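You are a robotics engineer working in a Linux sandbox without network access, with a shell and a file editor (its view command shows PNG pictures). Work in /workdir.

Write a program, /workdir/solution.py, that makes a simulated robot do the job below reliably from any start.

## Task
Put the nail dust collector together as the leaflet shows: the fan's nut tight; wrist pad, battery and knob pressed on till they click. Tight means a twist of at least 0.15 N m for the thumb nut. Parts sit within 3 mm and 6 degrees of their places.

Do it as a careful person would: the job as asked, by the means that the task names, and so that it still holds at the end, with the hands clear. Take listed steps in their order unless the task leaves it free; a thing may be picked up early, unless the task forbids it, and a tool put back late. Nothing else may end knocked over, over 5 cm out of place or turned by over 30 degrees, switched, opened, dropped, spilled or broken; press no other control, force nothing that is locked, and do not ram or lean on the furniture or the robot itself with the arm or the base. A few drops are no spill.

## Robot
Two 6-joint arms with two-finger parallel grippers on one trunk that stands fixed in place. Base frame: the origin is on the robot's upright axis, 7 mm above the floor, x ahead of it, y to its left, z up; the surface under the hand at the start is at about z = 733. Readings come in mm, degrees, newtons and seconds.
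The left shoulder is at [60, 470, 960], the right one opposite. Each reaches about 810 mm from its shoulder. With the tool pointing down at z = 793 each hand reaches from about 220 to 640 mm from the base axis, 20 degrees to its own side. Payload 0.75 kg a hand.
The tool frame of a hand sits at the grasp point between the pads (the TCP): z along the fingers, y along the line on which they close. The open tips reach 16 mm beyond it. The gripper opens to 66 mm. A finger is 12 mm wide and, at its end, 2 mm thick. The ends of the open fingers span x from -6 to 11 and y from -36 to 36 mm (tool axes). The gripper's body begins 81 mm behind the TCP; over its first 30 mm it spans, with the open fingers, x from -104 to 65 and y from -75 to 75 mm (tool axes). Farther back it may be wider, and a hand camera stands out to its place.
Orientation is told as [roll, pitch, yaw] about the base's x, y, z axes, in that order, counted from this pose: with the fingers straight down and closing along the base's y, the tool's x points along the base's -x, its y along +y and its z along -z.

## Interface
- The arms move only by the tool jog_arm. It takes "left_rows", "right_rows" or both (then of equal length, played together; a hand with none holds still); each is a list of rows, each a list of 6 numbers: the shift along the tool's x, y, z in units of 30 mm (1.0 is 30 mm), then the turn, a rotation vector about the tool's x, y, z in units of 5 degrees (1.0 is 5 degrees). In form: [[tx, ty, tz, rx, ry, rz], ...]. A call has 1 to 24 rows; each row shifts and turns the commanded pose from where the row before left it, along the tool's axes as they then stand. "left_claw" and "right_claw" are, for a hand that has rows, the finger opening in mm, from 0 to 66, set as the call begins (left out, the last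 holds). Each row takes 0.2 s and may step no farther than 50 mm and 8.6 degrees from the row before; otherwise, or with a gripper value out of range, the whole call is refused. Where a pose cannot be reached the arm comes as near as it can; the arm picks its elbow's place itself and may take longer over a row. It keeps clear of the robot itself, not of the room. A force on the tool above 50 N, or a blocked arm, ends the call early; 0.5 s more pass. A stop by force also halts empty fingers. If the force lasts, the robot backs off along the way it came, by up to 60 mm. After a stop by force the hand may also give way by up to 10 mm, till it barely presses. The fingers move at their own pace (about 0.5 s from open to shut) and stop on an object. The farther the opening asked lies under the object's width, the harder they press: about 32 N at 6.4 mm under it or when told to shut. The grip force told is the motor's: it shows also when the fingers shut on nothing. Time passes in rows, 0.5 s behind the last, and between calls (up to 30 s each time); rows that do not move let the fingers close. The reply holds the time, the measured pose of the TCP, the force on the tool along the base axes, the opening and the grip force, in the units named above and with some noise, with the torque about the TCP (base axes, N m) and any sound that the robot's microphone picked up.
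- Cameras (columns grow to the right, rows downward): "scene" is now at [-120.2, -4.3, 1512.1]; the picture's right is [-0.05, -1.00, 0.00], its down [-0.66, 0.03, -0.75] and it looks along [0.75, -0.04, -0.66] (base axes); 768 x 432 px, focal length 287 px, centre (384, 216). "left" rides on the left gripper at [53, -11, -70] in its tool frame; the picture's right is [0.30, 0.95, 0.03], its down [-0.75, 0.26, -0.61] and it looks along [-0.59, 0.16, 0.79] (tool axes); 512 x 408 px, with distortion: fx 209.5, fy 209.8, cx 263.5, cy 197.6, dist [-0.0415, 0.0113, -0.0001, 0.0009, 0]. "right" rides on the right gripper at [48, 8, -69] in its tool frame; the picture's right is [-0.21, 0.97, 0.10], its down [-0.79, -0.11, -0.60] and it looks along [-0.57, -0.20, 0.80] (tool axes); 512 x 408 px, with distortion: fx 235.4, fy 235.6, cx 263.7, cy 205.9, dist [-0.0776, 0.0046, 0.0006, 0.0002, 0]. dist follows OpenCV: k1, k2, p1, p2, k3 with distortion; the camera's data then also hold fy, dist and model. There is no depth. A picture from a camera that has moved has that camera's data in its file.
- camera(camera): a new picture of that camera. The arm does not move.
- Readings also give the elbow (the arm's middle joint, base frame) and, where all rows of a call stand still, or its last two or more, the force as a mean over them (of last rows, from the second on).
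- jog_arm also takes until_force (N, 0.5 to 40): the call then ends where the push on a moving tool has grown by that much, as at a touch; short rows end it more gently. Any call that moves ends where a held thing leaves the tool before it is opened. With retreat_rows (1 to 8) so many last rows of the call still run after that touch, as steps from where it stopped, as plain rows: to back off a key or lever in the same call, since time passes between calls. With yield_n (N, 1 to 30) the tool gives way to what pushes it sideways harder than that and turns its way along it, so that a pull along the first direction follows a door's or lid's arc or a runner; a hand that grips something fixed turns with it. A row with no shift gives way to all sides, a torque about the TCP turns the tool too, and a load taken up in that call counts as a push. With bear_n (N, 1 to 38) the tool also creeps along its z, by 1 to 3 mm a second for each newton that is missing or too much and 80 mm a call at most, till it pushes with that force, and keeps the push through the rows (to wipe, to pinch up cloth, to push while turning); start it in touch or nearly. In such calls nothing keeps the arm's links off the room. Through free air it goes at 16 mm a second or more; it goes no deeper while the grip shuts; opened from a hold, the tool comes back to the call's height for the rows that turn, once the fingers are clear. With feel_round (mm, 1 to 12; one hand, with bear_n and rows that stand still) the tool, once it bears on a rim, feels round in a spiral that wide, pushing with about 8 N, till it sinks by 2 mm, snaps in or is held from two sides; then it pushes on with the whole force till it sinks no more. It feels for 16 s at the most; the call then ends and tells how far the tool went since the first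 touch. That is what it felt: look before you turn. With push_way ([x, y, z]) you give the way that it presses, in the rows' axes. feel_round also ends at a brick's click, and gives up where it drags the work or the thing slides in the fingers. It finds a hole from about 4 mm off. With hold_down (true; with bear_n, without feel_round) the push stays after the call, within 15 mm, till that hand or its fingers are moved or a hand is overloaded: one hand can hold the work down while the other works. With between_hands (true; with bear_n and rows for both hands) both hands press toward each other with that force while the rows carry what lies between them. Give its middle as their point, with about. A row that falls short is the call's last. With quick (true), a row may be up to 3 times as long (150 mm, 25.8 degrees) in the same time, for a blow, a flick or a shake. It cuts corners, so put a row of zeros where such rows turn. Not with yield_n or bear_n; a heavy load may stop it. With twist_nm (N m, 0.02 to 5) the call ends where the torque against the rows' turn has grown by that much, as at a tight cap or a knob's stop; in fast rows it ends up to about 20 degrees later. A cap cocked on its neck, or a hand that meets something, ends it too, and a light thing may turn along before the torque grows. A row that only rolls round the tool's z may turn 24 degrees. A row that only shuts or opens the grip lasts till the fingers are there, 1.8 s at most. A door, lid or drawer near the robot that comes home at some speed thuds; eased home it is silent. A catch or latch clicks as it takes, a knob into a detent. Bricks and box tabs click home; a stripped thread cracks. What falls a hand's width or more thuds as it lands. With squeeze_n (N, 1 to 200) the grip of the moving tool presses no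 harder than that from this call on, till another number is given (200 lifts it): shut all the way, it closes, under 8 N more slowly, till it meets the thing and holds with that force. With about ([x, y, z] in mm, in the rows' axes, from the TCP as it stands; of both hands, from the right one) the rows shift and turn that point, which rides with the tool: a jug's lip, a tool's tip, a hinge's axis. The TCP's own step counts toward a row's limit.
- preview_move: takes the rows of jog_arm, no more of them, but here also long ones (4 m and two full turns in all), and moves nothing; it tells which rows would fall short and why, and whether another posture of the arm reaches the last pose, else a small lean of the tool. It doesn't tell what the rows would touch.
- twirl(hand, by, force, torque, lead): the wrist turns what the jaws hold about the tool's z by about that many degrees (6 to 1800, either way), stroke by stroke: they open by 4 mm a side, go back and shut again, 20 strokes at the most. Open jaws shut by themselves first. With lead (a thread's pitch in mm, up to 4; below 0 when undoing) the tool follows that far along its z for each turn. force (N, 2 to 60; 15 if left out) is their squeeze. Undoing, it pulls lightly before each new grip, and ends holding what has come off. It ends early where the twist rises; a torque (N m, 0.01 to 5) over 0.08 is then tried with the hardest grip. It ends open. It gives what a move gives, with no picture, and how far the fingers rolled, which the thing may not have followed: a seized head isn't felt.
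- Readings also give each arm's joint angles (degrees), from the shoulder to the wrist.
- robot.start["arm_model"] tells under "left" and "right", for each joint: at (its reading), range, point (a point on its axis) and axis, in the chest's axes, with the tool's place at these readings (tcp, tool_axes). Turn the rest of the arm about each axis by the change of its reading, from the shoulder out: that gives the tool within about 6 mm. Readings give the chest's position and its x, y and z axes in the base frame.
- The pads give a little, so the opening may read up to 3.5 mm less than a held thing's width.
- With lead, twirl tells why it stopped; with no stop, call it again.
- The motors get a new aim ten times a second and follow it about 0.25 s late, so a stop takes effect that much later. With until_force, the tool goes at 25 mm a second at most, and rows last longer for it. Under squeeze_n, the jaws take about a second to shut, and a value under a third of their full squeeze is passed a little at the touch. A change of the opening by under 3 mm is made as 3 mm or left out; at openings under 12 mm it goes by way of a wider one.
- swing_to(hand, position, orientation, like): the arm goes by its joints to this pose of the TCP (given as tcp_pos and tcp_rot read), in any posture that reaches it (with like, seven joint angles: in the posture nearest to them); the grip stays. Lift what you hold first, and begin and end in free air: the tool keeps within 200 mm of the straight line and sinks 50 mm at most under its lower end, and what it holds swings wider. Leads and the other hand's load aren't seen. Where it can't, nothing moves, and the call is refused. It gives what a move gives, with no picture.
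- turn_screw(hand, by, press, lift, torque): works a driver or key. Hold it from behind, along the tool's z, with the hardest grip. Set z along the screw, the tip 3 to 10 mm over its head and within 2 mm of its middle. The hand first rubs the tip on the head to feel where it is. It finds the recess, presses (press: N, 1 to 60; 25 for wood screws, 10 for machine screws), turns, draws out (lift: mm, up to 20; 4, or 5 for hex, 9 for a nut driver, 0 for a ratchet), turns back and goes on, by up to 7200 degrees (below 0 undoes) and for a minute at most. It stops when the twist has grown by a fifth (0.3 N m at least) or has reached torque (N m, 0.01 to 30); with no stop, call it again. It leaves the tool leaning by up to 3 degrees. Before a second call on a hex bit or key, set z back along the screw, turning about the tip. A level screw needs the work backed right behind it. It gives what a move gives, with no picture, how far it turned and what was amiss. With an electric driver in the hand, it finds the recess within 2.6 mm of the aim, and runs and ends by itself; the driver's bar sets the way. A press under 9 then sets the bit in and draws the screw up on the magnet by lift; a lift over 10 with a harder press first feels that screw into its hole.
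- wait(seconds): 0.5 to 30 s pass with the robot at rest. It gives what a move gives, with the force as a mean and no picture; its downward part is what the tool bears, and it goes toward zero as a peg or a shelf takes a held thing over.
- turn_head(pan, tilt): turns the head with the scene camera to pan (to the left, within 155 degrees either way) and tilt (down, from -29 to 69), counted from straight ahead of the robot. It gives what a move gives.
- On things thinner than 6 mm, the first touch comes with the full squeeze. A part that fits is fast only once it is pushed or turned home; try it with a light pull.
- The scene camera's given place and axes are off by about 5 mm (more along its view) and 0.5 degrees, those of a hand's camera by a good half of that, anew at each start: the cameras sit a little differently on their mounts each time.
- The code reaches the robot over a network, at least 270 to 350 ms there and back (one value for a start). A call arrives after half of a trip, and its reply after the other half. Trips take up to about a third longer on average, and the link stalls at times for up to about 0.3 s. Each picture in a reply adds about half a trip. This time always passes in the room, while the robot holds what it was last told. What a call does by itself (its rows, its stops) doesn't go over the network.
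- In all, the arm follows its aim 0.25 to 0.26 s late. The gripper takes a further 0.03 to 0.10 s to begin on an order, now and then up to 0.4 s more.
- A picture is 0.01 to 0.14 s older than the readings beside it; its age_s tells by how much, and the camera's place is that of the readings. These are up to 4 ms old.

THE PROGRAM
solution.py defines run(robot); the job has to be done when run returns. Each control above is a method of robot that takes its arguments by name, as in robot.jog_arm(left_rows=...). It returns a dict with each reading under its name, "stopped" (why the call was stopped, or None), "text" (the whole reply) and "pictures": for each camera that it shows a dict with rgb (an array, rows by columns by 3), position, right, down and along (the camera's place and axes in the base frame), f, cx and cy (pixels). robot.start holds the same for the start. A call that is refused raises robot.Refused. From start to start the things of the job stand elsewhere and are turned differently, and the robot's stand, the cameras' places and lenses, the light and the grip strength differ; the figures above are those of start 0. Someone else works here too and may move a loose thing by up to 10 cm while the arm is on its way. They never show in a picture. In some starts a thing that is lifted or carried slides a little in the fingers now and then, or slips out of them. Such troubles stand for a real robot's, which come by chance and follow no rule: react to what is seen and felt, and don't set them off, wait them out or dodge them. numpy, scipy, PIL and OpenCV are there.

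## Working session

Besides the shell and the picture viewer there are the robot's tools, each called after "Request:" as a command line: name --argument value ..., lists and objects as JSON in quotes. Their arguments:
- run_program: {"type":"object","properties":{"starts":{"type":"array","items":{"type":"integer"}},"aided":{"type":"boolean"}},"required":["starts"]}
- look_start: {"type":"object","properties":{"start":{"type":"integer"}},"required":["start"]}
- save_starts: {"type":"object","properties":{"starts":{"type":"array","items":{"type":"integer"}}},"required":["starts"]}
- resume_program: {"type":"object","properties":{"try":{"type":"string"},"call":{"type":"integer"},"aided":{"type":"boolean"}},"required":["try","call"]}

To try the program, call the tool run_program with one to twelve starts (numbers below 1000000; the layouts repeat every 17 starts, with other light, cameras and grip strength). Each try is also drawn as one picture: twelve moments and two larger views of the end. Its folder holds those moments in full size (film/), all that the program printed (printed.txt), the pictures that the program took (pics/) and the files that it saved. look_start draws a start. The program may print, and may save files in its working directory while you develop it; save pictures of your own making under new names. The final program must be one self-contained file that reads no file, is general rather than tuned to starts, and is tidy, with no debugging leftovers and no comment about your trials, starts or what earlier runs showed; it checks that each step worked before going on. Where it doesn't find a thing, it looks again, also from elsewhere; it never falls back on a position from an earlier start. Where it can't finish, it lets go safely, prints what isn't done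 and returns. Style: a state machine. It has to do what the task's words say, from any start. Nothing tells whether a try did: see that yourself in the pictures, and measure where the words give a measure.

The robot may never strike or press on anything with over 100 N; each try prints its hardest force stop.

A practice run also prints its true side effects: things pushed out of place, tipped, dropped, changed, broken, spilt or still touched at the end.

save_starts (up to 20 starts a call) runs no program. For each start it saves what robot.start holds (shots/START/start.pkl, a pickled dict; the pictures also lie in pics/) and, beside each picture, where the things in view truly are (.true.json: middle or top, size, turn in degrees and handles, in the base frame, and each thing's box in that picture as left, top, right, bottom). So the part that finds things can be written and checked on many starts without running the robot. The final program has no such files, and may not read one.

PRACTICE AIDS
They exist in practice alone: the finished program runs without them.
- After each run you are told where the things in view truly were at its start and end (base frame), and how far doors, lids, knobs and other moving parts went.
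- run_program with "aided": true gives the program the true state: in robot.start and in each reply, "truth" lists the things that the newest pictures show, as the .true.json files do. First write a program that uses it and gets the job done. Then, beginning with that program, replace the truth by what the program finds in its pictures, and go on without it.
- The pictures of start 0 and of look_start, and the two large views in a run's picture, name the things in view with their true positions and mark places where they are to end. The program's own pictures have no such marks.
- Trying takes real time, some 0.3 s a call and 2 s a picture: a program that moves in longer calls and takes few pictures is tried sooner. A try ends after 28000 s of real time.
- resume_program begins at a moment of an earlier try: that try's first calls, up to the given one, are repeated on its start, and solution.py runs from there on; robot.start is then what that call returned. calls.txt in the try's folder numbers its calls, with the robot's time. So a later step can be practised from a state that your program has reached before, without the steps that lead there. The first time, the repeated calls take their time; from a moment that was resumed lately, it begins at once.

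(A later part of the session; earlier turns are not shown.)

```bash
cd /workdir; ls; wc -l src/*.py; ls dev | head -100; ls -d */ | tail -20
```

```text
dev
pics
runs
shots
solution.py
src
start0
   130 src/a_geometry.py
   106 src/b_outline.py
   243 src/c_parts.py
   252 src/d_vision.py
   174 src/e_calibration.py
   195 src/f_arm.py
   229 src/g_bench.py
   299 src/h_planner.py
   767 src/i_job.py
  2395 total
aims.py
all.sh
an4.py
an5.py
an6.py
an7.py
an8.py
ba1.py
ba2.py
ba3.pkl
ba3.py
build.py
cal1.py
cal3.pkl
cams3.pkl
click1.py
corpus.pkl
corpus.py
dips.py
dr1.py
dr2.py
dr3.py
dr4.py
dr5.py
dr6.py
dv.py
e1.py
e2.py
e3.py
e4.py
e5.py
e6.py
ed.py
ev.py
ex1.py
ex2.py
ex3.py
ex4.py
ex5.py
ex6.py
ex_lib.py
fin.py
fing.py
fr1.py
gw.py
hook.py
kin.pkl
lagst.py
lay.py
lay0.pkl
lay1.pkl
lay10.pkl
lay11.pkl
lay12.pkl
lay13.pkl
lay14.pkl
lay15.pkl
lay16.pkl
lay2.pkl
lay3.pkl
lay4.pkl
lay5.pkl
lay6.pkl
lay7.pkl
lay8.pkl
lay9.pkl
lf1.py
ma.py
mk.py
mm.py
mv.py
mz.py
n.sh
o1
o2
ov.py
p.py
q1.py
q2.py
q3.py
q4.py
q5.py
q6.py
q7.py
r1.py
reach.py
res.sh
rot1.py
rot2.py
rotT.pkl
s.sh
sc1.py
sol.py
src_032
src_034
src_041
src_042
src_044
st.py
st2.py
dev/
pics/
runs/
shots/
src/
start0/
```

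```bash
cd /workdir; cat src/d_vision.py
```

```text
# ---------------------------------------------------------------- pictures

Fit = namedtuple('Fit', 'pose share count information')


class Picture:
    def __init__(self, shot, pose):
        self.rgb = cv2.GaussianBlur(np.asarray(shot['rgb'], np.float32), (0, 0), 0.6)
        self.brightness = log_colour(np.median(self.rgb[::8, ::8]))
        self.focal = np.array([shot['f'], shot.get('fy', shot['f'])])
        self.centre = np.array([shot['cx'], shot['cy']])
        self.lens = shot.get('dist', np.zeros(5))
        self.pose = pose
        self.covered = np.zeros(self.rgb.shape[:2], np.uint8)

    @property
    def eye(self):
        return self.pose[:3, 3]

    def pixels(self, points):
        local = place(inverse(self.pose), points)
        depth = np.maximum(local[..., 2], 1.0)
        x, y = local[..., 0] / depth, local[..., 1] / depth
        k1, k2, p1, p2, k3 = self.lens
        r2 = np.minimum(x * x + y * y, 3.5)
        swell = 1 + r2 * (k1 + r2 * (k2 + r2 * k3)) + np.clip(2 * (p1 * y + p2 * x), -0.02, 0.02)
        return np.stack([x * swell + p2 * r2, y * swell + p1 * r2], -1) * self.focal + self.centre

    def shows(self, pixels):
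        size = np.array(self.covered.shape[::-1])
        cells = np.clip(np.rint(pixels), 0, size - 1).astype(int)
        return ((pixels > 3) & (pixels < size - 4)).all(-1) & (self.covered[cells[..., 1], cells[..., 0]] == 0)

    def cover(self, points):
        """Marks the convex hull of the points as a part of the picture that tells nothing."""
        hull = cv2.convexHull(np.clip(self.pixels(points), -2e4, 2e4).astype(np.int32))
        cv2.fillConvexPoly(self.covered, hull, 1)
        cv2.polylines(self.covered, [hull], True, 1, 7)

    def colours(self, pixels, image=None):
        return cv2.remap(self.rgb if image is None else image, pixels.astype(np.float32), None, cv2.INTER_CUBIC,
                         borderMode=cv2.BORDER_REPLICATE)

    def edges(self, shape, pose, reach, screens=()):
        """For each edge point in view: where it is, how its image moves across the edge with it,
        how far off (in pixels, within reach) the picture's edge lies, and how clear that edge is."""
        points, tangents, tints = shape.seen_from(pose, self.eye, screens)
        shown = self.shows(self.pixels(points))
        points, tangents, tints = points[shown], tangents[shown], tints[shown]
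        if not len(points):
            return points, points, np.zeros(0), np.zeros(0)
        pixels = self.pixels(points)
        along = unit(self.pixels(points + 0.5 * tangents) - pixels)
        across = np.c_[-along[:, 1], along[:, 0]]
        slopes = ((self.pixels(points[:, None] + 0.1 * np.eye(3)) - pixels[:, None]) * across[:, None]).sum(2) * 10
        steps = np.arange(-reach - 1, reach + 1.01, 0.5)
        track = pixels[:, None] + across[:, None] * steps[:, None]
        profiles = [self.colours(track + along[:, None] * side) for side in (-1.2, 0, 1.2)]
        profile, lengthwise = sum(profiles) / 3, np.sqrt(((profiles[2] - profiles[0])[:, 2:-2] ** 2).mean(2)) / 2.4
        contrast = np.sqrt(((profile[:, 2:] - profile[:, :-2]) ** 2).mean(2))
        change = log_colour(profile[:, :-4]) - log_colour(profile[:, 4:])
        before, middle, after, steps = contrast[:, :-2], contrast[:, 1:-1], contrast[:, 2:], steps[2:-2]
        fitting = (tints == ANY)[:, None] | ((change * TINTS[tints][:, None]).sum(2) > 0.08 * length(change))
        fitting &= lengthwise < 0.3 * middle + 0.6
        strength = np.sqrt(middle) * np.exp(-0.8 * (steps / reach) ** 2) * (fitting & (middle >= before) & (middle > after))
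        best = np.arange(len(points)), strength.argmax(1)
        bend = np.minimum(before[best] - 2 * middle[best] + after[best], -1e-6)
        offsets = steps[best[1]] + 0.25 * np.clip((before[best] - after[best]) / bend, -1, 1)
        return points, slopes, offsets, np.clip((middle[best] - 1.5) / 7, 0, 1) * (strength[best] > 0)

    def spacing(self, points):
        """Weights by which points that crowd together in the picture count as one."""
        pixels = (self.pixels(points) @ (1, 1j)).astype(np.complex64)
        return 1 / np.maximum(1 - np.abs(pixels[:, None] - pixels) / 5, 0).sum(1)

    def discord(self, shape, pose, screens=()):
        """What speaks against the pose: a wrong colour inside the shape's edges, or that they all fall on one line."""
        pixels = self.pixels(0.7 * shape.seen_from(pose, self.eye, screens)[0] + 0.3 * shape.middle(pose))
        pixels = pixels[self.shows(pixels)]
        if len(pixels) < 3:
            return 0.0
        colour = np.median(log_colour(self.colours(pixels[None]))[0], 0)
        long, short = np.linalg.svd(pixels - pixels.mean(0), compute_uv=False)
        return max(0.0, shape.colour.distance(np.r_[-np.diff(colour), (colour.mean() - self.brightness) / 2]), 0.5 - 3 * short / long)

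    def plan_view(self, low, high, pitch, height):
        """Log colours of a level plane on a grid over x (rows) and y (columns), and where it is in view."""
        grid = np.stack(np.meshgrid(np.arange(low[0], high[0], pitch), np.arange(low[1], high[1], pitch), [height],
                                    indexing='ij'), -1)[:, :, 0]
        blur = 0.4 * pitch * self.focal[0] / length(grid.mean((0, 1)) - self.eye)
        pixels = self.pixels(grid)
        return log_colour(self.colours(pixels, cv2.GaussianBlur(self.rgb, (0, 0), blur))), self.shows(pixels)


def log_colour(rgb):
    return np.log(np.maximum(rgb, 0) + 14)


def fit(shape, pose, pictures, slack, reaches=(8, 6, 4, 3, 2, 2), screens=(), pivot=None):
    """Moves the pose till the shape's edges lie on those in the pictures.

    slack tells how far it may be off along and about the axes of the pivot."""
    pivot = shift(*pose[:3, 3]) if pivot is None else pivot
    stiffness = np.diag(2.0 / np.square(slack))
    local, step = inverse(pivot) @ pose, np.zeros(6)
    for reach in reaches:
        found = [picture.edges(shape, pose, reach, screens) for picture in pictures]
        points, slopes, offsets, clarity = (np.concatenate(column) for column in zip(*found))
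        if len(points) < 10:
            return Fit(pose, 0.0, 0, np.zeros((6, 6)))
        levers = points - place(pivot, step[:3])
        jacobian = np.c_[slopes @ pivot[:3, :3], np.radians(np.cross(levers, slopes)) @ pivot[:3, :3]]
        for power in (1, 2, 2):
            weights = clarity / (1 + (offsets / (0.25 * reach + 0.2)) ** 2) ** power
            information = jacobian.T @ (jacobian * weights[:, None])
            change = np.linalg.solve(information + stiffness, jacobian.T @ (weights * offsets) - stiffness @ step)
            step, offsets = step + change, offsets - jacobian @ change
        pose = pivot @ nudge(step) @ local
    matched = (np.abs(offsets) < np.maximum(0.8, shape.play * length(slopes))) & (clarity > 0.1)
    spacing = np.concatenate([picture.spacing(edges[0]) for picture, edges in zip(pictures, found)])
    return Fit(pose, float(np.average(matched, weights=spacing)), len(points), information)


def tilt_of(pose):
    """How far the pose's most upright axis is from the vertical."""
    return arccos(np.abs(pose[2, :3]).max())


def flattened(shape, pose):
    """The pose turned about the shape's middle till it has no tilt."""
    axis, middle = pose[:3, np.abs(pose[2, :3]).argmax()], shift(*shape.middle(pose))
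    return middle @ turn(*unit(np.cross(axis, UP * axis[2])) * tilt_of(pose)) @ inverse(middle) @ pose


def level(slack):
    return np.r_[slack[:3], np.minimum(slack[3:5], 0.15), slack[5]]


def merit(match):
    return match.count * (match.share - 0.35)


def unaliased(shape, match, picture, slack, screens, pivot=None):
    """The match, unless one of the shape's aliases fits clearly better."""
    others = [fit(shape, match.pose @ alias, [picture], slack, (8, 6, 4, 3, 2, 2), screens, pivot) for alias in shape.aliases]
    return max([match] + [other for other in others if other.share > match.share + 0.02], key=lambda option: option.share * option.count ** 0.2)


def best_fit(shape, guesses, picture, slack, screens=()):
    """The best fit from any of the guesses. The thing is taken to lie flat unless it fits clearly better tilted."""
    def best(poses, allowed):
        match = max((fit(shape, pose, [picture], allowed, (10, 8, 6, 4, 3, 2, 2), screens) for pose in poses), key=merit)
        return unaliased(shape, match, picture, allowed, screens)

    free = best(guesses, slack)
    if tilt_of(free.pose) < 0.5:
        return free
    flat = best([flattened(shape, pose) for pose in [free.pose] + guesses], level(slack))
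    return flat if merit(flat) > 0.85 * merit(free) else free


class EdgeMaps:
    """How well the edges of a picture, laid on level planes, agree with each direction and tint."""

    def __init__(self, picture, low, high, pitch):
        self.picture, self.window = picture, (low, high, pitch)
        self.gradients, self.fields, self.maps = {}, {}, {}

    def gradient(self, height):
        if height not in self.gradients:
            colours, shown = self.picture.plan_view(*self.window, height)
            colours = cv2.GaussianBlur(colours, (0, 0), 0.7)
            shown = cv2.erode(shown.astype(np.uint8), np.ones((3, 3)))[..., None]
            self.gradients[height] = [cv2.Sobel(colours, -1, i, 1 - i, scale=0.25) * shown for i in (0, 1)]
        return self.gradients[height]

    def field(self, height, tint):
        if (height, tint) not in self.fields:
            x, y = self.gradient(height)
            if tint == ANY:
                xx, xy, yy = (x * x).sum(2), (x * y).sum(2), (y * y).sum(2)
                x, y, size = xx - yy, 2 * xy, xx + yy + 0.02
            else:
                x, y = x @ TINTS[tint], y @ TINTS[tint]
                size = np.sqrt(x * x + y * y + 0.01)
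            self.fields[height, tint] = x / size, y / size
        return self.fields[height, tint]

    def response(self, height, tint, direction):
        if (height, tint, direction) not in self.maps:
            angle = math.radians(direction) * (2 if tint == ANY else 1)
            x, y = self.field(height, tint)
            self.maps[height, tint, direction] = x * math.cos(angle) + y * math.sin(angle)
        return self.maps[height, tint, direction]


def search(picture, shape, stances, centre, span, count, coarseness=1.0):
    """Likely poses (with scores, best first) of a shape within span of the centre.

    stances: pairs of a pose over the origin and the angle by which it may be turned about the vertical."""
    size = max(length(place(pose, shape.cloud())[:, :2]).max() for pose, _ in stances)
    far = length(picture.eye - [*centre[:2], 0]) / picture.focal[0]
    pitch = coarseness * max(0.7 * far, min(3.5, 1.0 + size / 50))
    centre, cells = np.array(centre[:2], float), (2 * np.ones(2) * span / pitch).astype(int) + 1
    rim = int((size + 25) / pitch)
    low = centre - (cells // 2 + rim) * pitch
    maps = EdgeMaps(picture, low, low + (cells + 2 * rim + 0.5) * pitch, pitch)
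    poses = [turn(z=yaw) @ pose for pose, period in stances
             for yaw in np.linspace(0, period, int(math.radians(period) * size / pitch / 2.2) + 1, endpoint=False)]
    best, best_pose = np.full(cells, -1, np.float32), np.zeros(cells, int)
    for number, pose in enumerate(poses):
        points, tangents, tints = shape.seen_from(shift(*centre) @ pose, picture.eye)
        chosen = np.linspace(0, len(points) - 1, min(len(points), 110)).astype(int)
        points, tangents, tints = points[chosen], tangents[chosen], tints[chosen]
        rays = (points - picture.eye) / (points - picture.eye)[:, 2:]
        heights = np.rint(points[:, 2:] / 10) * 10
        corners = np.clip(np.rint(((points + rays * (heights - points[:, 2:]))[:, :2] - centre) / pitch) + rim, 0, 2 * rim)
        tangents = tangents - rays * tangents[:, 2:]
        directions = np.rint(np.degrees(np.arctan2(tangents[:, 0], -tangents[:, 1])) / 20) % 18 * 20
        score = np.zeros(cells, np.float32)
        for row, column, *kind in np.c_[corners, heights, tints, directions].astype(int).tolist():
            score += maps.response(*kind)[row:row + cells[0], column:column + cells[1]]
        score /= max(len(points), 30)
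        best_pose[score > best] = number
        best = np.maximum(best, score)
    found = []
    for _ in range(count):
        cell = np.unravel_index(best.argmax(), best.shape)
        found.append((float(best[cell]), shift(*(low + (np.array(cell) + rim) * pitch)) @ poses[best_pose[cell]]))
        cv2.circle(best, (int(cell[1]), int(cell[0])), int(max(12, size / 3) / pitch / len(stances)), -1, -1)
    return found


def search_tumbled(picture, shape, rests, point, heights, screens):
    """The best fit of a shape that may lie at any tilt near the point, with its middle at about one of the heights."""
    def refined(pose):
        match = fit(shape, pose, [picture], (10, 10, 15, 10, 10, 10), (13, 10, 8, 6, 4, 3, 2, 2), screens)
        points = place(match.pose, shape.samples[:, :3])
        gaps = np.min([points[:, 2] + 5] + [screen.distance(place(inverse(at), points)) for screen, at in screens], 0)
        return match._replace(share=match.share - 3 * np.mean(gaps < -2) - 2 * picture.discord(shape, match.pose, screens))

    tilts, matches = np.vstack([np.zeros(3), ring(6) * 20, ring(12) * 40, ring(16) * 62][:4 if len(rests) == 1 else 3]), []
    for rest, height in itertools.product(rests, heights):
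        stances = [(shift(z=height) @ turn(*tilt) @ shift(*-shape.middle(rest.pose)) @ rest.pose, rest.period) for tilt in tilts]
        matches += [refined(pose) for _, pose in search(picture, shape, stances, point, 100, 12, 1.7)]
    best = max(matches, key=merit)
    for step in np.random.default_rng(0).normal(0, (3, 3, 6, 6, 6, 5), (40, 6)):
        middle = shift(*shape.middle(best.pose))
        best = max(best, refined(middle @ nudge(step) @ inverse(middle) @ best.pose), key=merit)
    return best
```

```bash
cd /workdir; cat src/i_job.py
```

```text
# ---------------------------------------------------------------- the job

# Views of the base from which an arm is calibrated: distance, roll, least tilt, cant and finger opening.
CALIBRATION_VIEWS = ((210, 0, 0, 0, 66), (140, -80, 0, 15, 66), (120, -160, 20, 0, 50), (130, -30, 40, -15, 40),
                     (140, 80, 0, -15, 50), (120, 160, 40, 10, 66), (90, 40, 0, 0, 66))
# How far a pose may be off, along and about x, y and z.
LYING, STANDING = (6, 6, 4, 4, 4, 8), (4, 4, 0.2, 0.05, 0.05, 2)
HELD, SLIPPED = (1, 1, 1, 0.25, 0.25, 0.5), (4, 2, 4, 4, 4, 5)
FASTENINGS = ('screw', 'click')
# By the way that a part is fastened: how hard it may be pushed while held, and down to what height over its seat.
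PUSHES = {None: (21, 1.5), 'friction': (21, -1.5), 'screw': (0, 0), 'click': (31, -4)}


def levelled(pose):
    """The pose set flat on the table, unless it is clearly tilted."""
    return shift(*pose[:2, 3]) @ turn(z=bearing(pose[:, 0])) if arccos(pose[2, 2]) < 1.5 else pose


def print_evidence(pose, picture):
    """Above zero if the battery's print shows where this pose has it, below zero if it is missing, and zero if out of view."""
    side = np.sign(place(inverse(pose), picture.eye)[1])
    patch = place(pose, lattice((-12, 11.4 * side, 42), (12, 11.4 * side, 60), 0.8)).reshape(31, -1, 3)
    if unit(picture.eye - patch.mean((0, 1))) @ pose[:3, 1] * side < 0.25 or not picture.shows(picture.pixels(patch)).all():
        return 0.0
    return np.abs(np.diff(log_colour(picture.colours(picture.pixels(patch)))[..., 0], axis=0)).mean() - 0.045


def bore_evidence(pose, picture):
    """The same for the bore in the knob's underside."""
    patch = picture.pixels(place(pose, [ring(32) * radius for radius in (0.7, 1.5, 2.3, 3, 7)]))
    if unit(pose[:3, 3] - picture.eye) @ pose[:3, 2] < 0.25 or not picture.shows(patch).all():
        return 0.0
    brightness = log_colour(picture.colours(patch)).mean(2)
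    note('bore', float(np.percentile(brightness[-1], 4) - np.percentile(brightness[:-1], 15)))  #DEV
    return np.percentile(brightness[-1], 4) - np.percentile(brightness[:-1], 15) - 0.14


def oriented(name, pose, expected, picture):
    """Settles which end is the top, for the parts whose ends have the same outline."""
    if name not in SMALL_PARTS:
        return pose
    reverse = pose @ shift(z=SHAPES[name].cloud()[:, 2].max()) @ turn(y=180)
    if name == 'nut':
        return reverse if pose[2, 2] < -0.4 else pose
    evidence = print_evidence if name == 'battery' else bore_evidence
    return max((pose, reverse), key=lambda option: (evidence(option, picture), option[:3, 2] @ expected[:3, 2]))


class Job:
    """Each state is a method that returns the next one. A Setback leads to recover."""

    def __init__(self, robot):
        self.robot = robot
        self.calibration = Calibration(robot.start)
        self.arms = [Arm(robot, side, self.calibration) for side in SHOULDERS]
        self.arms[1].other, self.arms[0].other = self.arms
        self.bench = Bench()
        self.planner = Planner(self.arms, self.bench)
        self.to_do = list(PARTS)[1:] + ['grille']  # the loose grille is checked again after all the pressing
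        self.fastened = Counter()  # how often each part has been felt or heard to be fast
        self.arm, self.name = self.arms[0], 'base'  # the working arm, and the part that it deals with
        self.held = self.kept = None  # the grasps of the working hand and of the other one
        self.plan = self.stops = self.stop = self.lifted_at = None
        self.rounds, self.setbacks, self.tries = Counter(), Counter(), 0
        self.picks, self.misses = [], defaultdict(list)  # where the tool has grasped, and where in vain for each part
        self.pictures, self.last_seen = [], {}
        self.scene_errors, self.scene_error = [], np.zeros(2)
        self.before = None  # the overview from before the part was last touched

    def run(self, state):
        while state:
            note('==', state.__name__, self.name, self.arm.side); snapshot(self, state)  #DEV
            try:
                state = state()
            except (Setback, self.robot.Refused) as setback:
                print(f'{self.name}: {setback}')
                note('SETBACK', setback)  #DEV
                self.setbacks[self.name] += 1
                state = self.recover if self.setbacks[self.name] < 20 else self.give_up

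    # ---- moving about

    @property
    def part(self):
        return PARTS[self.name]

    def middle(self, name):
        return SHAPES[name].middle(self.bench.poses[name])

    def load(self):
        """Points round the hand and what it holds."""
        return np.vstack([hand_cloud(self.arm.opening), place(inverse(self.held.pose), self.part.shape.cloud())])

    def travel(self, joints, opening=None):
        arm = self.arm
        if not arm.aim_known:
            arm.swing(np.clip(arm.joints + (0, -3, 0, 0, 3, 0), *JOINT_RANGE))
        if self.held:
            arm.glide(self.planner.path(arm, joints, self.load(), self.name), 22)
        else:
            arm.glide(self.planner.path(arm, joints, hand_cloud(max(arm.opening, opening or 0))), 32, opening)

    def use(self, arm):
        """Only one arm is out over the table at a time."""
        if arm is not self.arm:
            self.park()
            self.arm, self.pictures = arm, []

    def park(self):
        if np.abs(self.arm.joints - self.arm.home).max() > 3:
            self.travel(self.arm.home, 66)

    def release(self):
        self.last_seen[self.name] = self.arm.tool @ inverse(self.held.pose)
        opening, self.held = self.planner.opening(self.name, self.held, self.arm.tool, LEAVING), None
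        self.arm.grip(opening)
        self.arm.slide(25 * UP - 25 * self.arm.tool[:3, 2], 12)

    def swap_hands(self):
        """Goes on with the other arm, while this one stays where it is."""
        self.bench.shapes['hand'], self.bench.poses['hand'] = hand_shape(self.arm.opening), self.arm.tool
        self.arm, self.held, self.kept, self.pictures = self.arms[self.arm is self.arms[0]], self.kept, self.held, []

    def step_back(self):
        """Leaves the part to the other hand, and goes on with that."""
        self.arm.grip(self.arm.opening + 25)
        self.held = None
        self.arm.slide(-50 * self.arm.tool[:3, 2])
        self.park()
        self.swap_hands()
        del self.bench.poses['hand']

    # ---- looking

    def look_over_table(self):
        shot = self.robot.camera(camera='scene')['pictures']['scene']
        self.bench.overview = Picture(shot, shift(*-self.scene_error) @ self.calibration.to_work(shot_pose(shot)))

    def look(self, keeping=0):
        """Takes a picture with the working hand, and keeps so many of the earlier ones."""
        self.pictures = (self.pictures + [self.arm.look()])[-1 - keeping:]
        return self.pictures[-1]

    def face(self, point, distance, sideways, slant, keeping=0, showing=()):
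        """Takes a picture of the point, and if possible of the named things; tells whether either hand had a place to take it from."""
        def total(option):
            cost, joints, arm = option
            counts = [arm.edges_in_view(joints, 66, SHAPES[name], self.bench.poses[name], self.screens(name)) for name in showing]
            return cost + 2 * (arm is not self.arm) + sum(200 / (count + 20) for count in counts)

        for farther in (0, 40, 90):
            options = [(*view, arm) for arm in self.arms for view in self.planner.viewpoints(arm, point, distance + farther, sideways, slant)[:40]]
            if options:
                _, joints, arm = min(options, key=total)
                self.use(arm)
                self.travel(joints, 66)
                self.look(keeping)
                return True
        return False

    def search_views(self):
        """Groups of views in which the part may show, the likeliest first, and whether it may have tumbled there."""
        name, bench, shape = self.name, self.bench, self.part.shape
        known = [shape.middle(poses[name]) for poses in (bench.poses, self.last_seen) if name in poses]
        changes = bench.changes(self.before or bench.overview, [arm.tool for arm in self.arms])
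        changes.sort(key=lambda point: length(point - known[-1]) if known else 0)
        likely = changes[:3] + known[::-1]
        likely = [point for i, point in enumerate(likely) if all(length(point - other) > 35 for other in likely[:i])]
        if not self.setbacks[name]:
            yield known[:1], 95, 35, 15, False
        yield likely, 105, 35, 5, True
        yield likely, 105, -35, 35, True
        yield [shape.middle(pose) for pose in bench.candidates(name, bench.others(name, *BOARDS))[1:5]], 95, 35, 15, False
        yield lattice((320, -450, 10), (640, 450, 10), 180), 130, -35, 15, False

    def sightings(self, size):
        """Matches for the part, each with the arm that saw it and its picture; of each group of views, the best come first."""
        for points, distance, sideways, slant, tumbled in self.search_views():
            found = []
            for point in points:
                match = self.face(point, distance + size, sideways, slant) and self.recognise(self.name, point, LYING, tumbled)
                if match:
                    doubt = sum(length((match.pose - tool)[:3, 3]) < size + 20 for tool in self.misses[self.name])
                    found.append((match.share - 0.08 * doubt, match.pose, self.arm, self.pictures))
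                    if found[-1][0] > 0.78:
                        break
            yield from (sighting for share, *sighting in sorted(found, key=lambda item: -item[0]) if share > 0.45)

    def screens(self, *names):
        """What may hide the named things: the rest of the collector and the other hand."""
        return self.bench.others(*names, *self.bench.poses.keys() - {'hand', *self.bench.fitted})

    def sight(self, name):
        """The edges by which the thing is known, and what may hide them."""
        return self.bench.look_of(name), self.screens(*self.bench.fitted if name == 'base' else [name])

    def recognise(self, name, near, slack=LYING, tumbled=False):
        """The best match for the part within a hand's length of a point, if it is good enough."""
        def judged(match):
            return match._replace(share=match.share - 2 * picture.discord(shape, match.pose, screens))

        (shape, screens), picture, rests = self.sight(name), self.pictures[-1], PARTS[name].rests
        guesses = [poses[name] for poses in (self.bench.poses, self.last_seen) if name in poses]
        for rest in rests:
            found = search(picture, shape, lying(name, rest), near, 130, 12)
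            found = [pose for _, pose in sorted(found, key=lambda item: picture.discord(shape, item[1], screens) - item[0])[:5]]
            guesses += found + [found[0] @ inverse(rest.pose) @ turn(z=yaw) @ rest.pose for yaw in range(90, int(rest.period), 90)]
        best = best_fit(shape, guesses, picture, slack, screens)
        if tumbled and judged(best).share * best.count < 0.75 * len(shape.seen_from(best.pose, picture.eye)[0]):
            top = self.bench.look_of('base').cloud()[:, 2].max() * (length((near - self.middle('base'))[:2]) < 200)
            heights = np.arange(10, top + np.ptp(shape.cloud(), 0).max() / 2 + 10, 22)
            guesses = [search_tumbled(picture, shape, rests, near, heights, screens).pose] + self.planner.seatings(name)
            best = max([best] + [best_fit(shape, [guess], picture, slack, screens) for guess in guesses], key=lambda match: merit(judged(match)))
        best = judged(best)._replace(pose=oriented(name, best.pose, self.last_seen.get(name, best.pose), picture))
        whole = max(len(shape.seen_from(pose, picture.eye)[0]) for pose in (best.pose, shift(*best.pose[:3, 3]) @ rests[0].pose))
        note('recognise', name, best.share, best.count, whole, between(np.eye(4), best.pose), 'moved', length(best.pose[:2, 3] - near[:2]), tumbled); keep(picture.pose, {name: best.pose})  #DEV
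        plausible = name == 'base' or self.bench.bears(name, best.pose)
        return best if plausible and best.share > 0.52 and best.count > min(0.45 * whole, 60 if name == 'base' else 110) else None

    def track(self, name, slack, may_hide=True):
        """Refines a known pose; tells whether the newest picture still shows the thing near it."""
        (shape, screens), pose, picture = self.sight(name), self.bench.poses[name], self.pictures[-1]
        match = fit(shape, pose, [picture], slack, (6, 4, 3, 2, 2), screens)
        first = match.share  #DEV
        if match.count < 25:
            note('track', name, 'hidden', match.count)  #DEV
            return may_hide and (len(self.pictures) > 1 or match.share > 0.7)
        if match.count > min(75, len(shape.seen_from(pose, picture.eye)[0]) / 2):
            match = best_fit(shape, [pose, match.pose], picture, slack, screens)
            if match.share < 0.75:
                guesses = [shift(*offset) @ pose @ turn(z=yaw) for offset in np.vstack([ring(4) * 6, ring(8) * 13]) for yaw in (-4, 4)]
                other = best_fit(shape, guesses, picture, slack, screens)
                match = other if other.share > max(0.52, match.share + 0.08) else match
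            if match.share > 0.5 and length(between(pose, match.pose)[:3]) > 4:
                self.pictures = [picture]
            pose = match.pose
        joint = fit(shape, pose, self.pictures, slack if tilt_of(pose) > 0.7 else level(slack), (5, 3, 2, 2), screens)
        note('track', name, first, match.share, match.count, 'all', joint.share, joint.count, between(self.bench.poses[name], joint.pose)); keep(picture.pose, {name: joint.pose})  #DEV
        found = match.share > min(0.5, 0.33 + 1.7 / math.sqrt(match.count + 1) if name == 'base' else 1)
        if found:
            self.bench.move(name, oriented(name, joint.pose, self.bench.poses[name], picture))
        return found

    def track_neighbours(self):
        """Refines the poses of the boards and the loose things round the part."""
        for name in (self.bench.poses.keys() & {*BOARDS, *PARTS}) - {self.name, *self.bench.fitted}:
            match = fit(SHAPES[name], self.bench.poses[name], self.pictures, level(LYING), (12, 9, 6, 4, 3, 2, 2))
            note('  near', name, match.share, match.count, between(self.bench.poses[name], match.pose)) if match.count > 40 else None  #DEV
            if match.share > 0.6 and match.count > 40:
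                self.bench.move(name, match.pose)

    def track_collector(self, host):
        """Refines the collector's pose, at last by the host alone, and seeks it if it has moved."""
        bench = self.bench
        if not self.track('base', STANDING):
            match = self.recognise('base', bench.poses['base'][:3, 3], level(LYING))
            if not match or match.share < 0.38 + 2.3 / math.sqrt(match.count):
                raise Setback('the collector is not where it was')
< truncated lines 261-468 >
...), 'skew', self.plan.skew, 'at', self.plan.grasp.pose[:3, 3])  #DEV
        return self.pick

    def shove(self):
        """Pushes a part that no grasp reaches into the open."""
        arm, start, way = self.planner.shover(self.name)
        note('shove', arm.side, way, float(arccos(-start[2, 2])), true(self.name))  #DEV
        self.use(arm)
        self.travel(arm.solve(shift(z=45) @ start), 0)
        arm.descend(start, place(start, (PAD_MIDDLE, 0, TIP)), (2.5, 2, 3, 10), 6, 0)
        arm.slide(way, 4)
        self.last_seen[self.name] = shift(*way) @ self.bench.poses[self.name]
        self.bench.move(self.name, self.last_seen[self.name])
        arm.slide(45 * UP - 10 * unit(way))
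        return self.choose

    def pick(self):
        name, (_, arm, grasp, skew) = self.name, self.plan
        self.use(arm)

        def goal(back=0, up=0):
            tool = self.bench.poses[name] @ skewed(grasp, skew, self.bench.poses[name][2, :3])
            return tool @ shift(z=-back - up) if self.kept else shift(z=up) @ tool @ shift(z=-back)

        self.picks.append(self.bench.poses[name] @ grasp.pose)
        self.misses[name].append(goal())
        self.travel(arm.solve(goal(25, 25)), 66 if self.kept else self.planner.opening(name, grasp, goal(), TAKING + abs(skew[1]) / 3))
        arm.glide([arm.solve(goal(15, 10))])
        for attempt in range(3):
            self.look(2)
            if not self.track(name, LYING) or length(between(self.misses[name][-1], goal())) > 45:
                self.last_seen[name] = self.bench.poses[name]
                raise Setback('it is not where it was')
            note('miss', between(goal(), arm.tool))  #DEV
            if (np.abs(between(goal(), arm.tool)[:3]) < (2.2, 3, 1.8)).all():
                break
            if attempt == 0:
                arm.glide([arm.solve(goal(0, 8))])
            arm.settle(goal(), place(goal(), (0, 0, TIP - 3)), (2, 2, 3, 3) if self.kept else (1.2, 1.5, 2, 2.5))
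        miss = between(self.bench.poses[name] @ grasp.pose @ PINCH, arm.tool @ PINCH)
        arm.grip(0)
        if arm.opening > grasp.width * self.calibration.scale + 2.5 + length(skew) / 3:
            raise Setback('the fingers have caught something else')
        self.held = grasp._replace(pose=grasp.pose @ PINCH @ nudge(miss * (1, 0, 1, 0, 1, 0)) @ inverse(PINCH))
        self.check_grip()
        self.misses[name].clear()
        self.fastened[name] = 0
        for content in [other for other in self.bench.fitted[::-1] if PARTS[other].host == name != 'base']:
            self.bench.fitted.remove(content)
            self.to_do.insert(1, content)
        return self.take_over if self.kept else self.drag if name == 'base' else self.lift

    def drag(self):
        """Slides the base over the table by its shaft."""
        start, stop = self.bench.poses['base'], self.best_stop(self.stops)
        if not stop:
            raise Setback('there is nowhere to slide it')
        self.arm.slide(place(stop.pose, (*FAN, 1.5)) - place(start, (*FAN, 0)), 6)
        self.bench.move('base', stop.pose)
        note('dragged', between(np.eye(4), start), between(np.eye(4), stop.pose), self.arm.force, true('base'))  #DEV
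        self.arm.relax()
        self.release()
        return self.choose

    def lift(self):
        """Lifts the part, edging away from a close neighbour."""
        arm, ways = self.arm, np.vstack([np.zeros(3), ring(8) * 15]) + 50 * UP
        gaps = self.bench.clearance(np.array([shift(*way * 0.3) @ arm.tool for way in ways]), self.load(), self.name, *BOARDS)
        arm.slide(ways[gaps.argmax() if 0 < gaps[0] < min(12, gaps.max() - 2) else 0])
        self.lifted_at, self.tries = arm.joints, 0
        self.look()
        self.measure_hold()
        note(true(self.name))  #DEV
        return self.carry

    def carry(self):
        """Chooses where to take the held part; after several tries, it goes back to the table."""
        self.tries += 1
        relays = [stop for stop in self.stops if stop.kind != 'seat']
        if len(relays) < len(self.stops):
            self.stops = self.planner.seat_stops(self.name) + relays  # the collector may have moved meanwhile
        self.stop = self.best_stop(self.stops) if self.tries < 5 else None
        if not self.stop and self.tries < 8:
            self.stops += self.planner.relay_stops(self.name)
            self.stop = self.best_stop([stop for stop in self.stops if stop.kind == 'table' or self.tries < 5]
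                                       + self.planner.makeshift_stops(self.name))
        if not self.stop:
            return self.let_go
        return {'seat': self.align, 'table': self.set_down, 'air': self.hand_over}[self.stop.kind]

    def hand_over(self):
        """Holds the part out for the other hand."""
        self.travel(self.arm.solve(self.stop.pose @ self.held.pose))
        self.look()
        self.measure_hold()
        note('meeting', between(np.eye(4), self.stop.pose), self.arm.tool[:3, 2], (self.stop.pose @ self.stop.taker.grasp.pose)[:3, 1:3].T.ravel())  #DEV
        self.plan = self.stop.taker
        self.swap_hands()
        return self.pick

    def take_over(self):
        self.swap_hands()
        self.step_back()
        self.lifted_at = self.arm.joints
        self.look()
        self.measure_hold()
        return self.carry

    def set_down(self):
        arm, pose = self.arm, self.stop.pose
        note('set down', between(np.eye(4), pose))  #DEV
        self.travel(arm.solve(shift(z=45) @ pose @ self.held.pose))
        self.look()
        self.measure_hold()
        goal = pose @ self.held.pose
        arm.descend(goal, goal[:3, 3], (4, 2, 1.5, 4), 6, 2 if place(goal, (0, 0, TIP))[2] - pose[2, 3] > 8 else -2)
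        arm.relax()
        self.bench.move(self.name, pose)
        note(true(self.name))  #DEV
        self.release()
        return self.choose

    def let_go(self):
        """Lowers the part as far as there is room where it was taken, and leaves it."""
        self.travel(self.lifted_at)
        self.arm.slide(-max(2, self.bench.depth(self.arm.tool, self.load(), self.name)) * UP, 5)
        self.release()
        return self.choose

    def align(self):
        """Carries the part to where the camera sees most of the collector, and measures both."""
        arm, goal, (shape, screens) = self.arm, self.seat_tool(), self.sight('base')

        def worth(tool):
            load, way = (self.part.shape, tool @ inverse(self.held.pose)), between(goal, tool)
            count = arm.edges_in_view(arm.solve(tool), arm.opening, shape, self.bench.poses['base'], screens + [load])
            return min(count, 300) / (300 + length(way[:3]) + 10 * length(way[3:]))

        offsets = np.vstack([np.zeros(3), ring(8) * 50, ring(8) * 100, ring(8) * 170]) + self.part.entry * UP
        tools = np.array([shift(*offset + height * UP) @ goal @ turn(*goal[2, :3] * yaw)
                          for offset, height, yaw in itertools.product(offsets, (40, 75, 140), (0, -35, 35))])
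        tools = tools[(leeway(arm.solve(tools)) > 0) & (self.bench.clearance(tools, self.load(), self.name) > 18)]
        if not len(tools):
            raise Setback('no place to look from')
        self.travel(arm.solve(sorted(tools, key=worth, reverse=True)[min(2 * self.tries - 2, len(tools) - 1)]))
        note('  view', (arm.tool - goal)[:3, 3], length(between(goal, arm.tool)[3:]))  #DEV
        self.look()
        self.measure_hold()
        self.track_collector(self.part.host)
        return self.insert

    def insert(self):
        """Takes the part into its guide and down to its seat."""
        arm, part = self.arm, self.part
        self.travel(arm.solve(shift(z=part.entry + 35) @ self.seat_tool()))
        arm.glide([arm.solve(shift(z=part.entry + 24) @ self.seat_tool())], 5)
        self.look(1)
        self.measure_hold()
        self.track_collector(part.host)
        arm.clicked = False
        if part.foot:
            self.lean_in()
        else:
            self.feel_in()
        note('  entered', self.off_seat(), arm.force, true_rel(self.name))  #DEV
        self.sink(max(part.entry - 8, 0))
        note('  sunk', self.off_seat(), true_rel(self.name))  #DEV
        if self.on_rim():
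            raise Setback('it does not go in')
        if part.entry > 15:
            self.sink(0)
        most, spare = PUSHES[part.hold]
        arm.push(PINCH[:3, 3], most, self.off_seat()[2] - spare)
        if part.hold == 'click' and arm.clicked:
            self.fastened[self.name] += 1
        note('  in', self.off_seat(), true_rel(self.name))  #DEV
        self.release()
        return self.check

    def check(self):
        """Sees how the part sits, from a second side if the first view gives cause for doubt."""
        name, part, bench = self.name, self.part, self.bench
        bench.fitted += [name] * (name not in bench.fitted)
        bench.checked, high = [other for other in bench.checked if name not in (other, PARTS[other].host)], None
        distance, first = 110 + 25 * (self.setbacks[name] % 3), 50 * (-1) ** self.setbacks[name]
        for sideways in (first, -first):
            point = place(bench.poses['base'], (20, 0, 70)) if name == 'duct' else self.middle(name)
            if not self.face(point, distance, sideways, 35 if part.hold in FASTENINGS else 20, showing=(name, part.host)):
                continue
            self.track_collector(part.host)
            match = best_fit(part.shape, self.planner.seatings(name), self.pictures[0], (1.5, 1.5, 5, 3, 3, 5), self.screens(name))
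            bench.poses[name] = match.pose
            off = self.off_seat()
            note('check', match.share, match.count, off, true_rel(name)); keep(self.pictures[0].pose, {name: match.pose})  #DEV
            if match.share - self.pictures[0].discord(part.shape, match.pose, self.screens(name)) < 0.4 or not self.in_guide():
                continue
            if part.hold in FASTENINGS and not self.fastened[name]:
                return self.fasten
            if not part.hold or off[2] < min(1.2 + 1.3 * self.fastened[name], 4.5 if part.hold in FASTENINGS else 2.8):
                bench.poses[name] = match.pose @ inverse(nudge(off)) @ nudge(off * (1, 1, 0, 0, 0, 1))
                bench.checked, self.before = list(bench.fitted), None
                self.to_do.remove(name)
                return self.calibrate_overview
            high = match.pose
        if high is not None:
            bench.poses[name] = high
            return self.fasten
        bench.fitted.remove(name)
        raise Setback('it is not on its seat')

    def fasten(self):
        return self.tighten if self.part.hold == 'screw' else self.press

    def tighten(self):
        """Winds the nut down stroke by stroke, and twists it tight while pressing the collector onto the table."""
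        self.use(self.planner.nut_turners(self.bench.poses['base'])[0])
        arm, bench = self.arm, self.bench
        stands = shift(*FAN, 44.3 + TIP) @ np.array([turn(z=yaw) @ turn(y=180) @ shift(-1.7) for yaw in range(0, 360, 5)])
        stand = stands[np.abs(arm.solve(bench.poses['base'] @ stands)[:, 5] + 160).argmin()]
        self.travel(arm.solve(shift(z=45) @ bench.poses['base'] @ stand), 50)
        stops, tight = 0, False
        for stroke in range(16):
            self.look()
            self.track_collector('base')
            match = best_fit(SHAPES['nut'], [bench.poses['base'] @ shift(*FAN, z) for z in (42, 45, 48)], self.pictures[0], (1, 1, 4, .1, .1, .1))
            bench.poses['nut'] = match.pose
            note('nut at', match.share, self.off_seat()[:3]); keep(self.pictures[0].pose, {'nut': match.pose})  #DEV
            if match.share < 0.2:
                raise Setback('it is not on the shaft')
            stand = stands[np.abs(arm.solve(bench.poses['base'] @ stands)[:, 5] + 160).argmin()]
            goal = bench.poses['base'] @ stand
            arm.settle(goal, place(goal, (0, 0, TIP)), (0.9, 1.4, 2, 10))
            arm.grip(0)
            if not 20 < arm.opening / self.calibration.scale < 28:
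                raise Setback('the fingers are not on it')
            if stops < (1 if self.off_seat()[2] < 2 else 3):
                stops = 0 if arm.roll(165, 15, twist_nm=0.1) else stops + 1
            else:
                arm.strain(7, (0, 0, TIP))
                note('strained', arm.force, between(goal, arm.tool)[:3])  #DEV
                stops, tight = 0, not arm.roll(arm.aim[5] + 46, 2, twist_nm=0.26)
                arm.relax()
            note(between(goal, arm.tool)[:3], true_rel('nut'), true('base') and true('base')['yaw'])  #DEV
            arm.grip(50)
            if tight:
                self.fastened['nut'] += 1
                arm.slide(50 * UP)
                return self.choose
            arm.roll(-160)
        raise Setback('it does not get tight')

    def press(self):
        """Pushes on the part with the shut fingertips, harder and harder, till it clicks or is down."""
        pose, clicks = self.bench.poses[self.name], self.part.hold == 'click'
        top = place(pose, (0 if clicks else np.clip(400 * pose[2, 0], -20, 20), 0, self.part.shape.cloud()[:, 2].max()))
        arm, goal = self.planner.presser(self.name, top)
        self.use(arm)
        self.travel(arm.solve(shift(z=30) @ goal), 0)
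        arm.clicked = False
        arm.descend(goal, top, (1, 2, 3, 10), 5, 0)
        arm.push(place(inverse(goal), top), 36 if clicks or self.fastened[self.name] else 21)
        if clicks and not (arm.clicked or self.fastened[self.name] or self.off_seat()[2] < 1.5):
            raise Setback('it does not click')
        self.fastened[self.name] += 1
        arm.slide(40 * UP)
        return self.choose

    def recover(self):
        """Gets the hand clear, and goes on with what it holds or else afresh."""
        self.arm.relax()
        if self.kept:
            self.step_back()
        arm = self.arm
        if self.held and (self.name == 'base' or not self.gripping()):
            pose, self.held = arm.tool @ inverse(self.held.pose), None
            self.last_seen[self.name] = shift(z=-self.bench.depth(pose, self.part.shape.cloud(), self.name)) @ pose
        if not self.held and arm.opening > 2:
            arm.grip(arm.opening + 15)
        if arm.tool[2, 3] < 200:
            arm.slide(50 * UP, 5)
        if not self.held:
            return self.choose
        if self.tries < 8:
            self.travel(self.lifted_at)
            self.look_over_table()
            self.bench.follow_collector()
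        return self.carry

    def give_up(self):
        for arm in self.arms:
            arm.jog([[0.0] * 6] * 5, **{arm.side + '_claw': float(min(arm.opening + 15, 66))})
        return self.report

    def report(self):
        print('Not done: ' + ', '.join(dict.fromkeys(self.to_do)) if self.to_do else 'The collector is assembled.')


def run(robot):
    job = Job(robot)
    job.run(job.survey)
```

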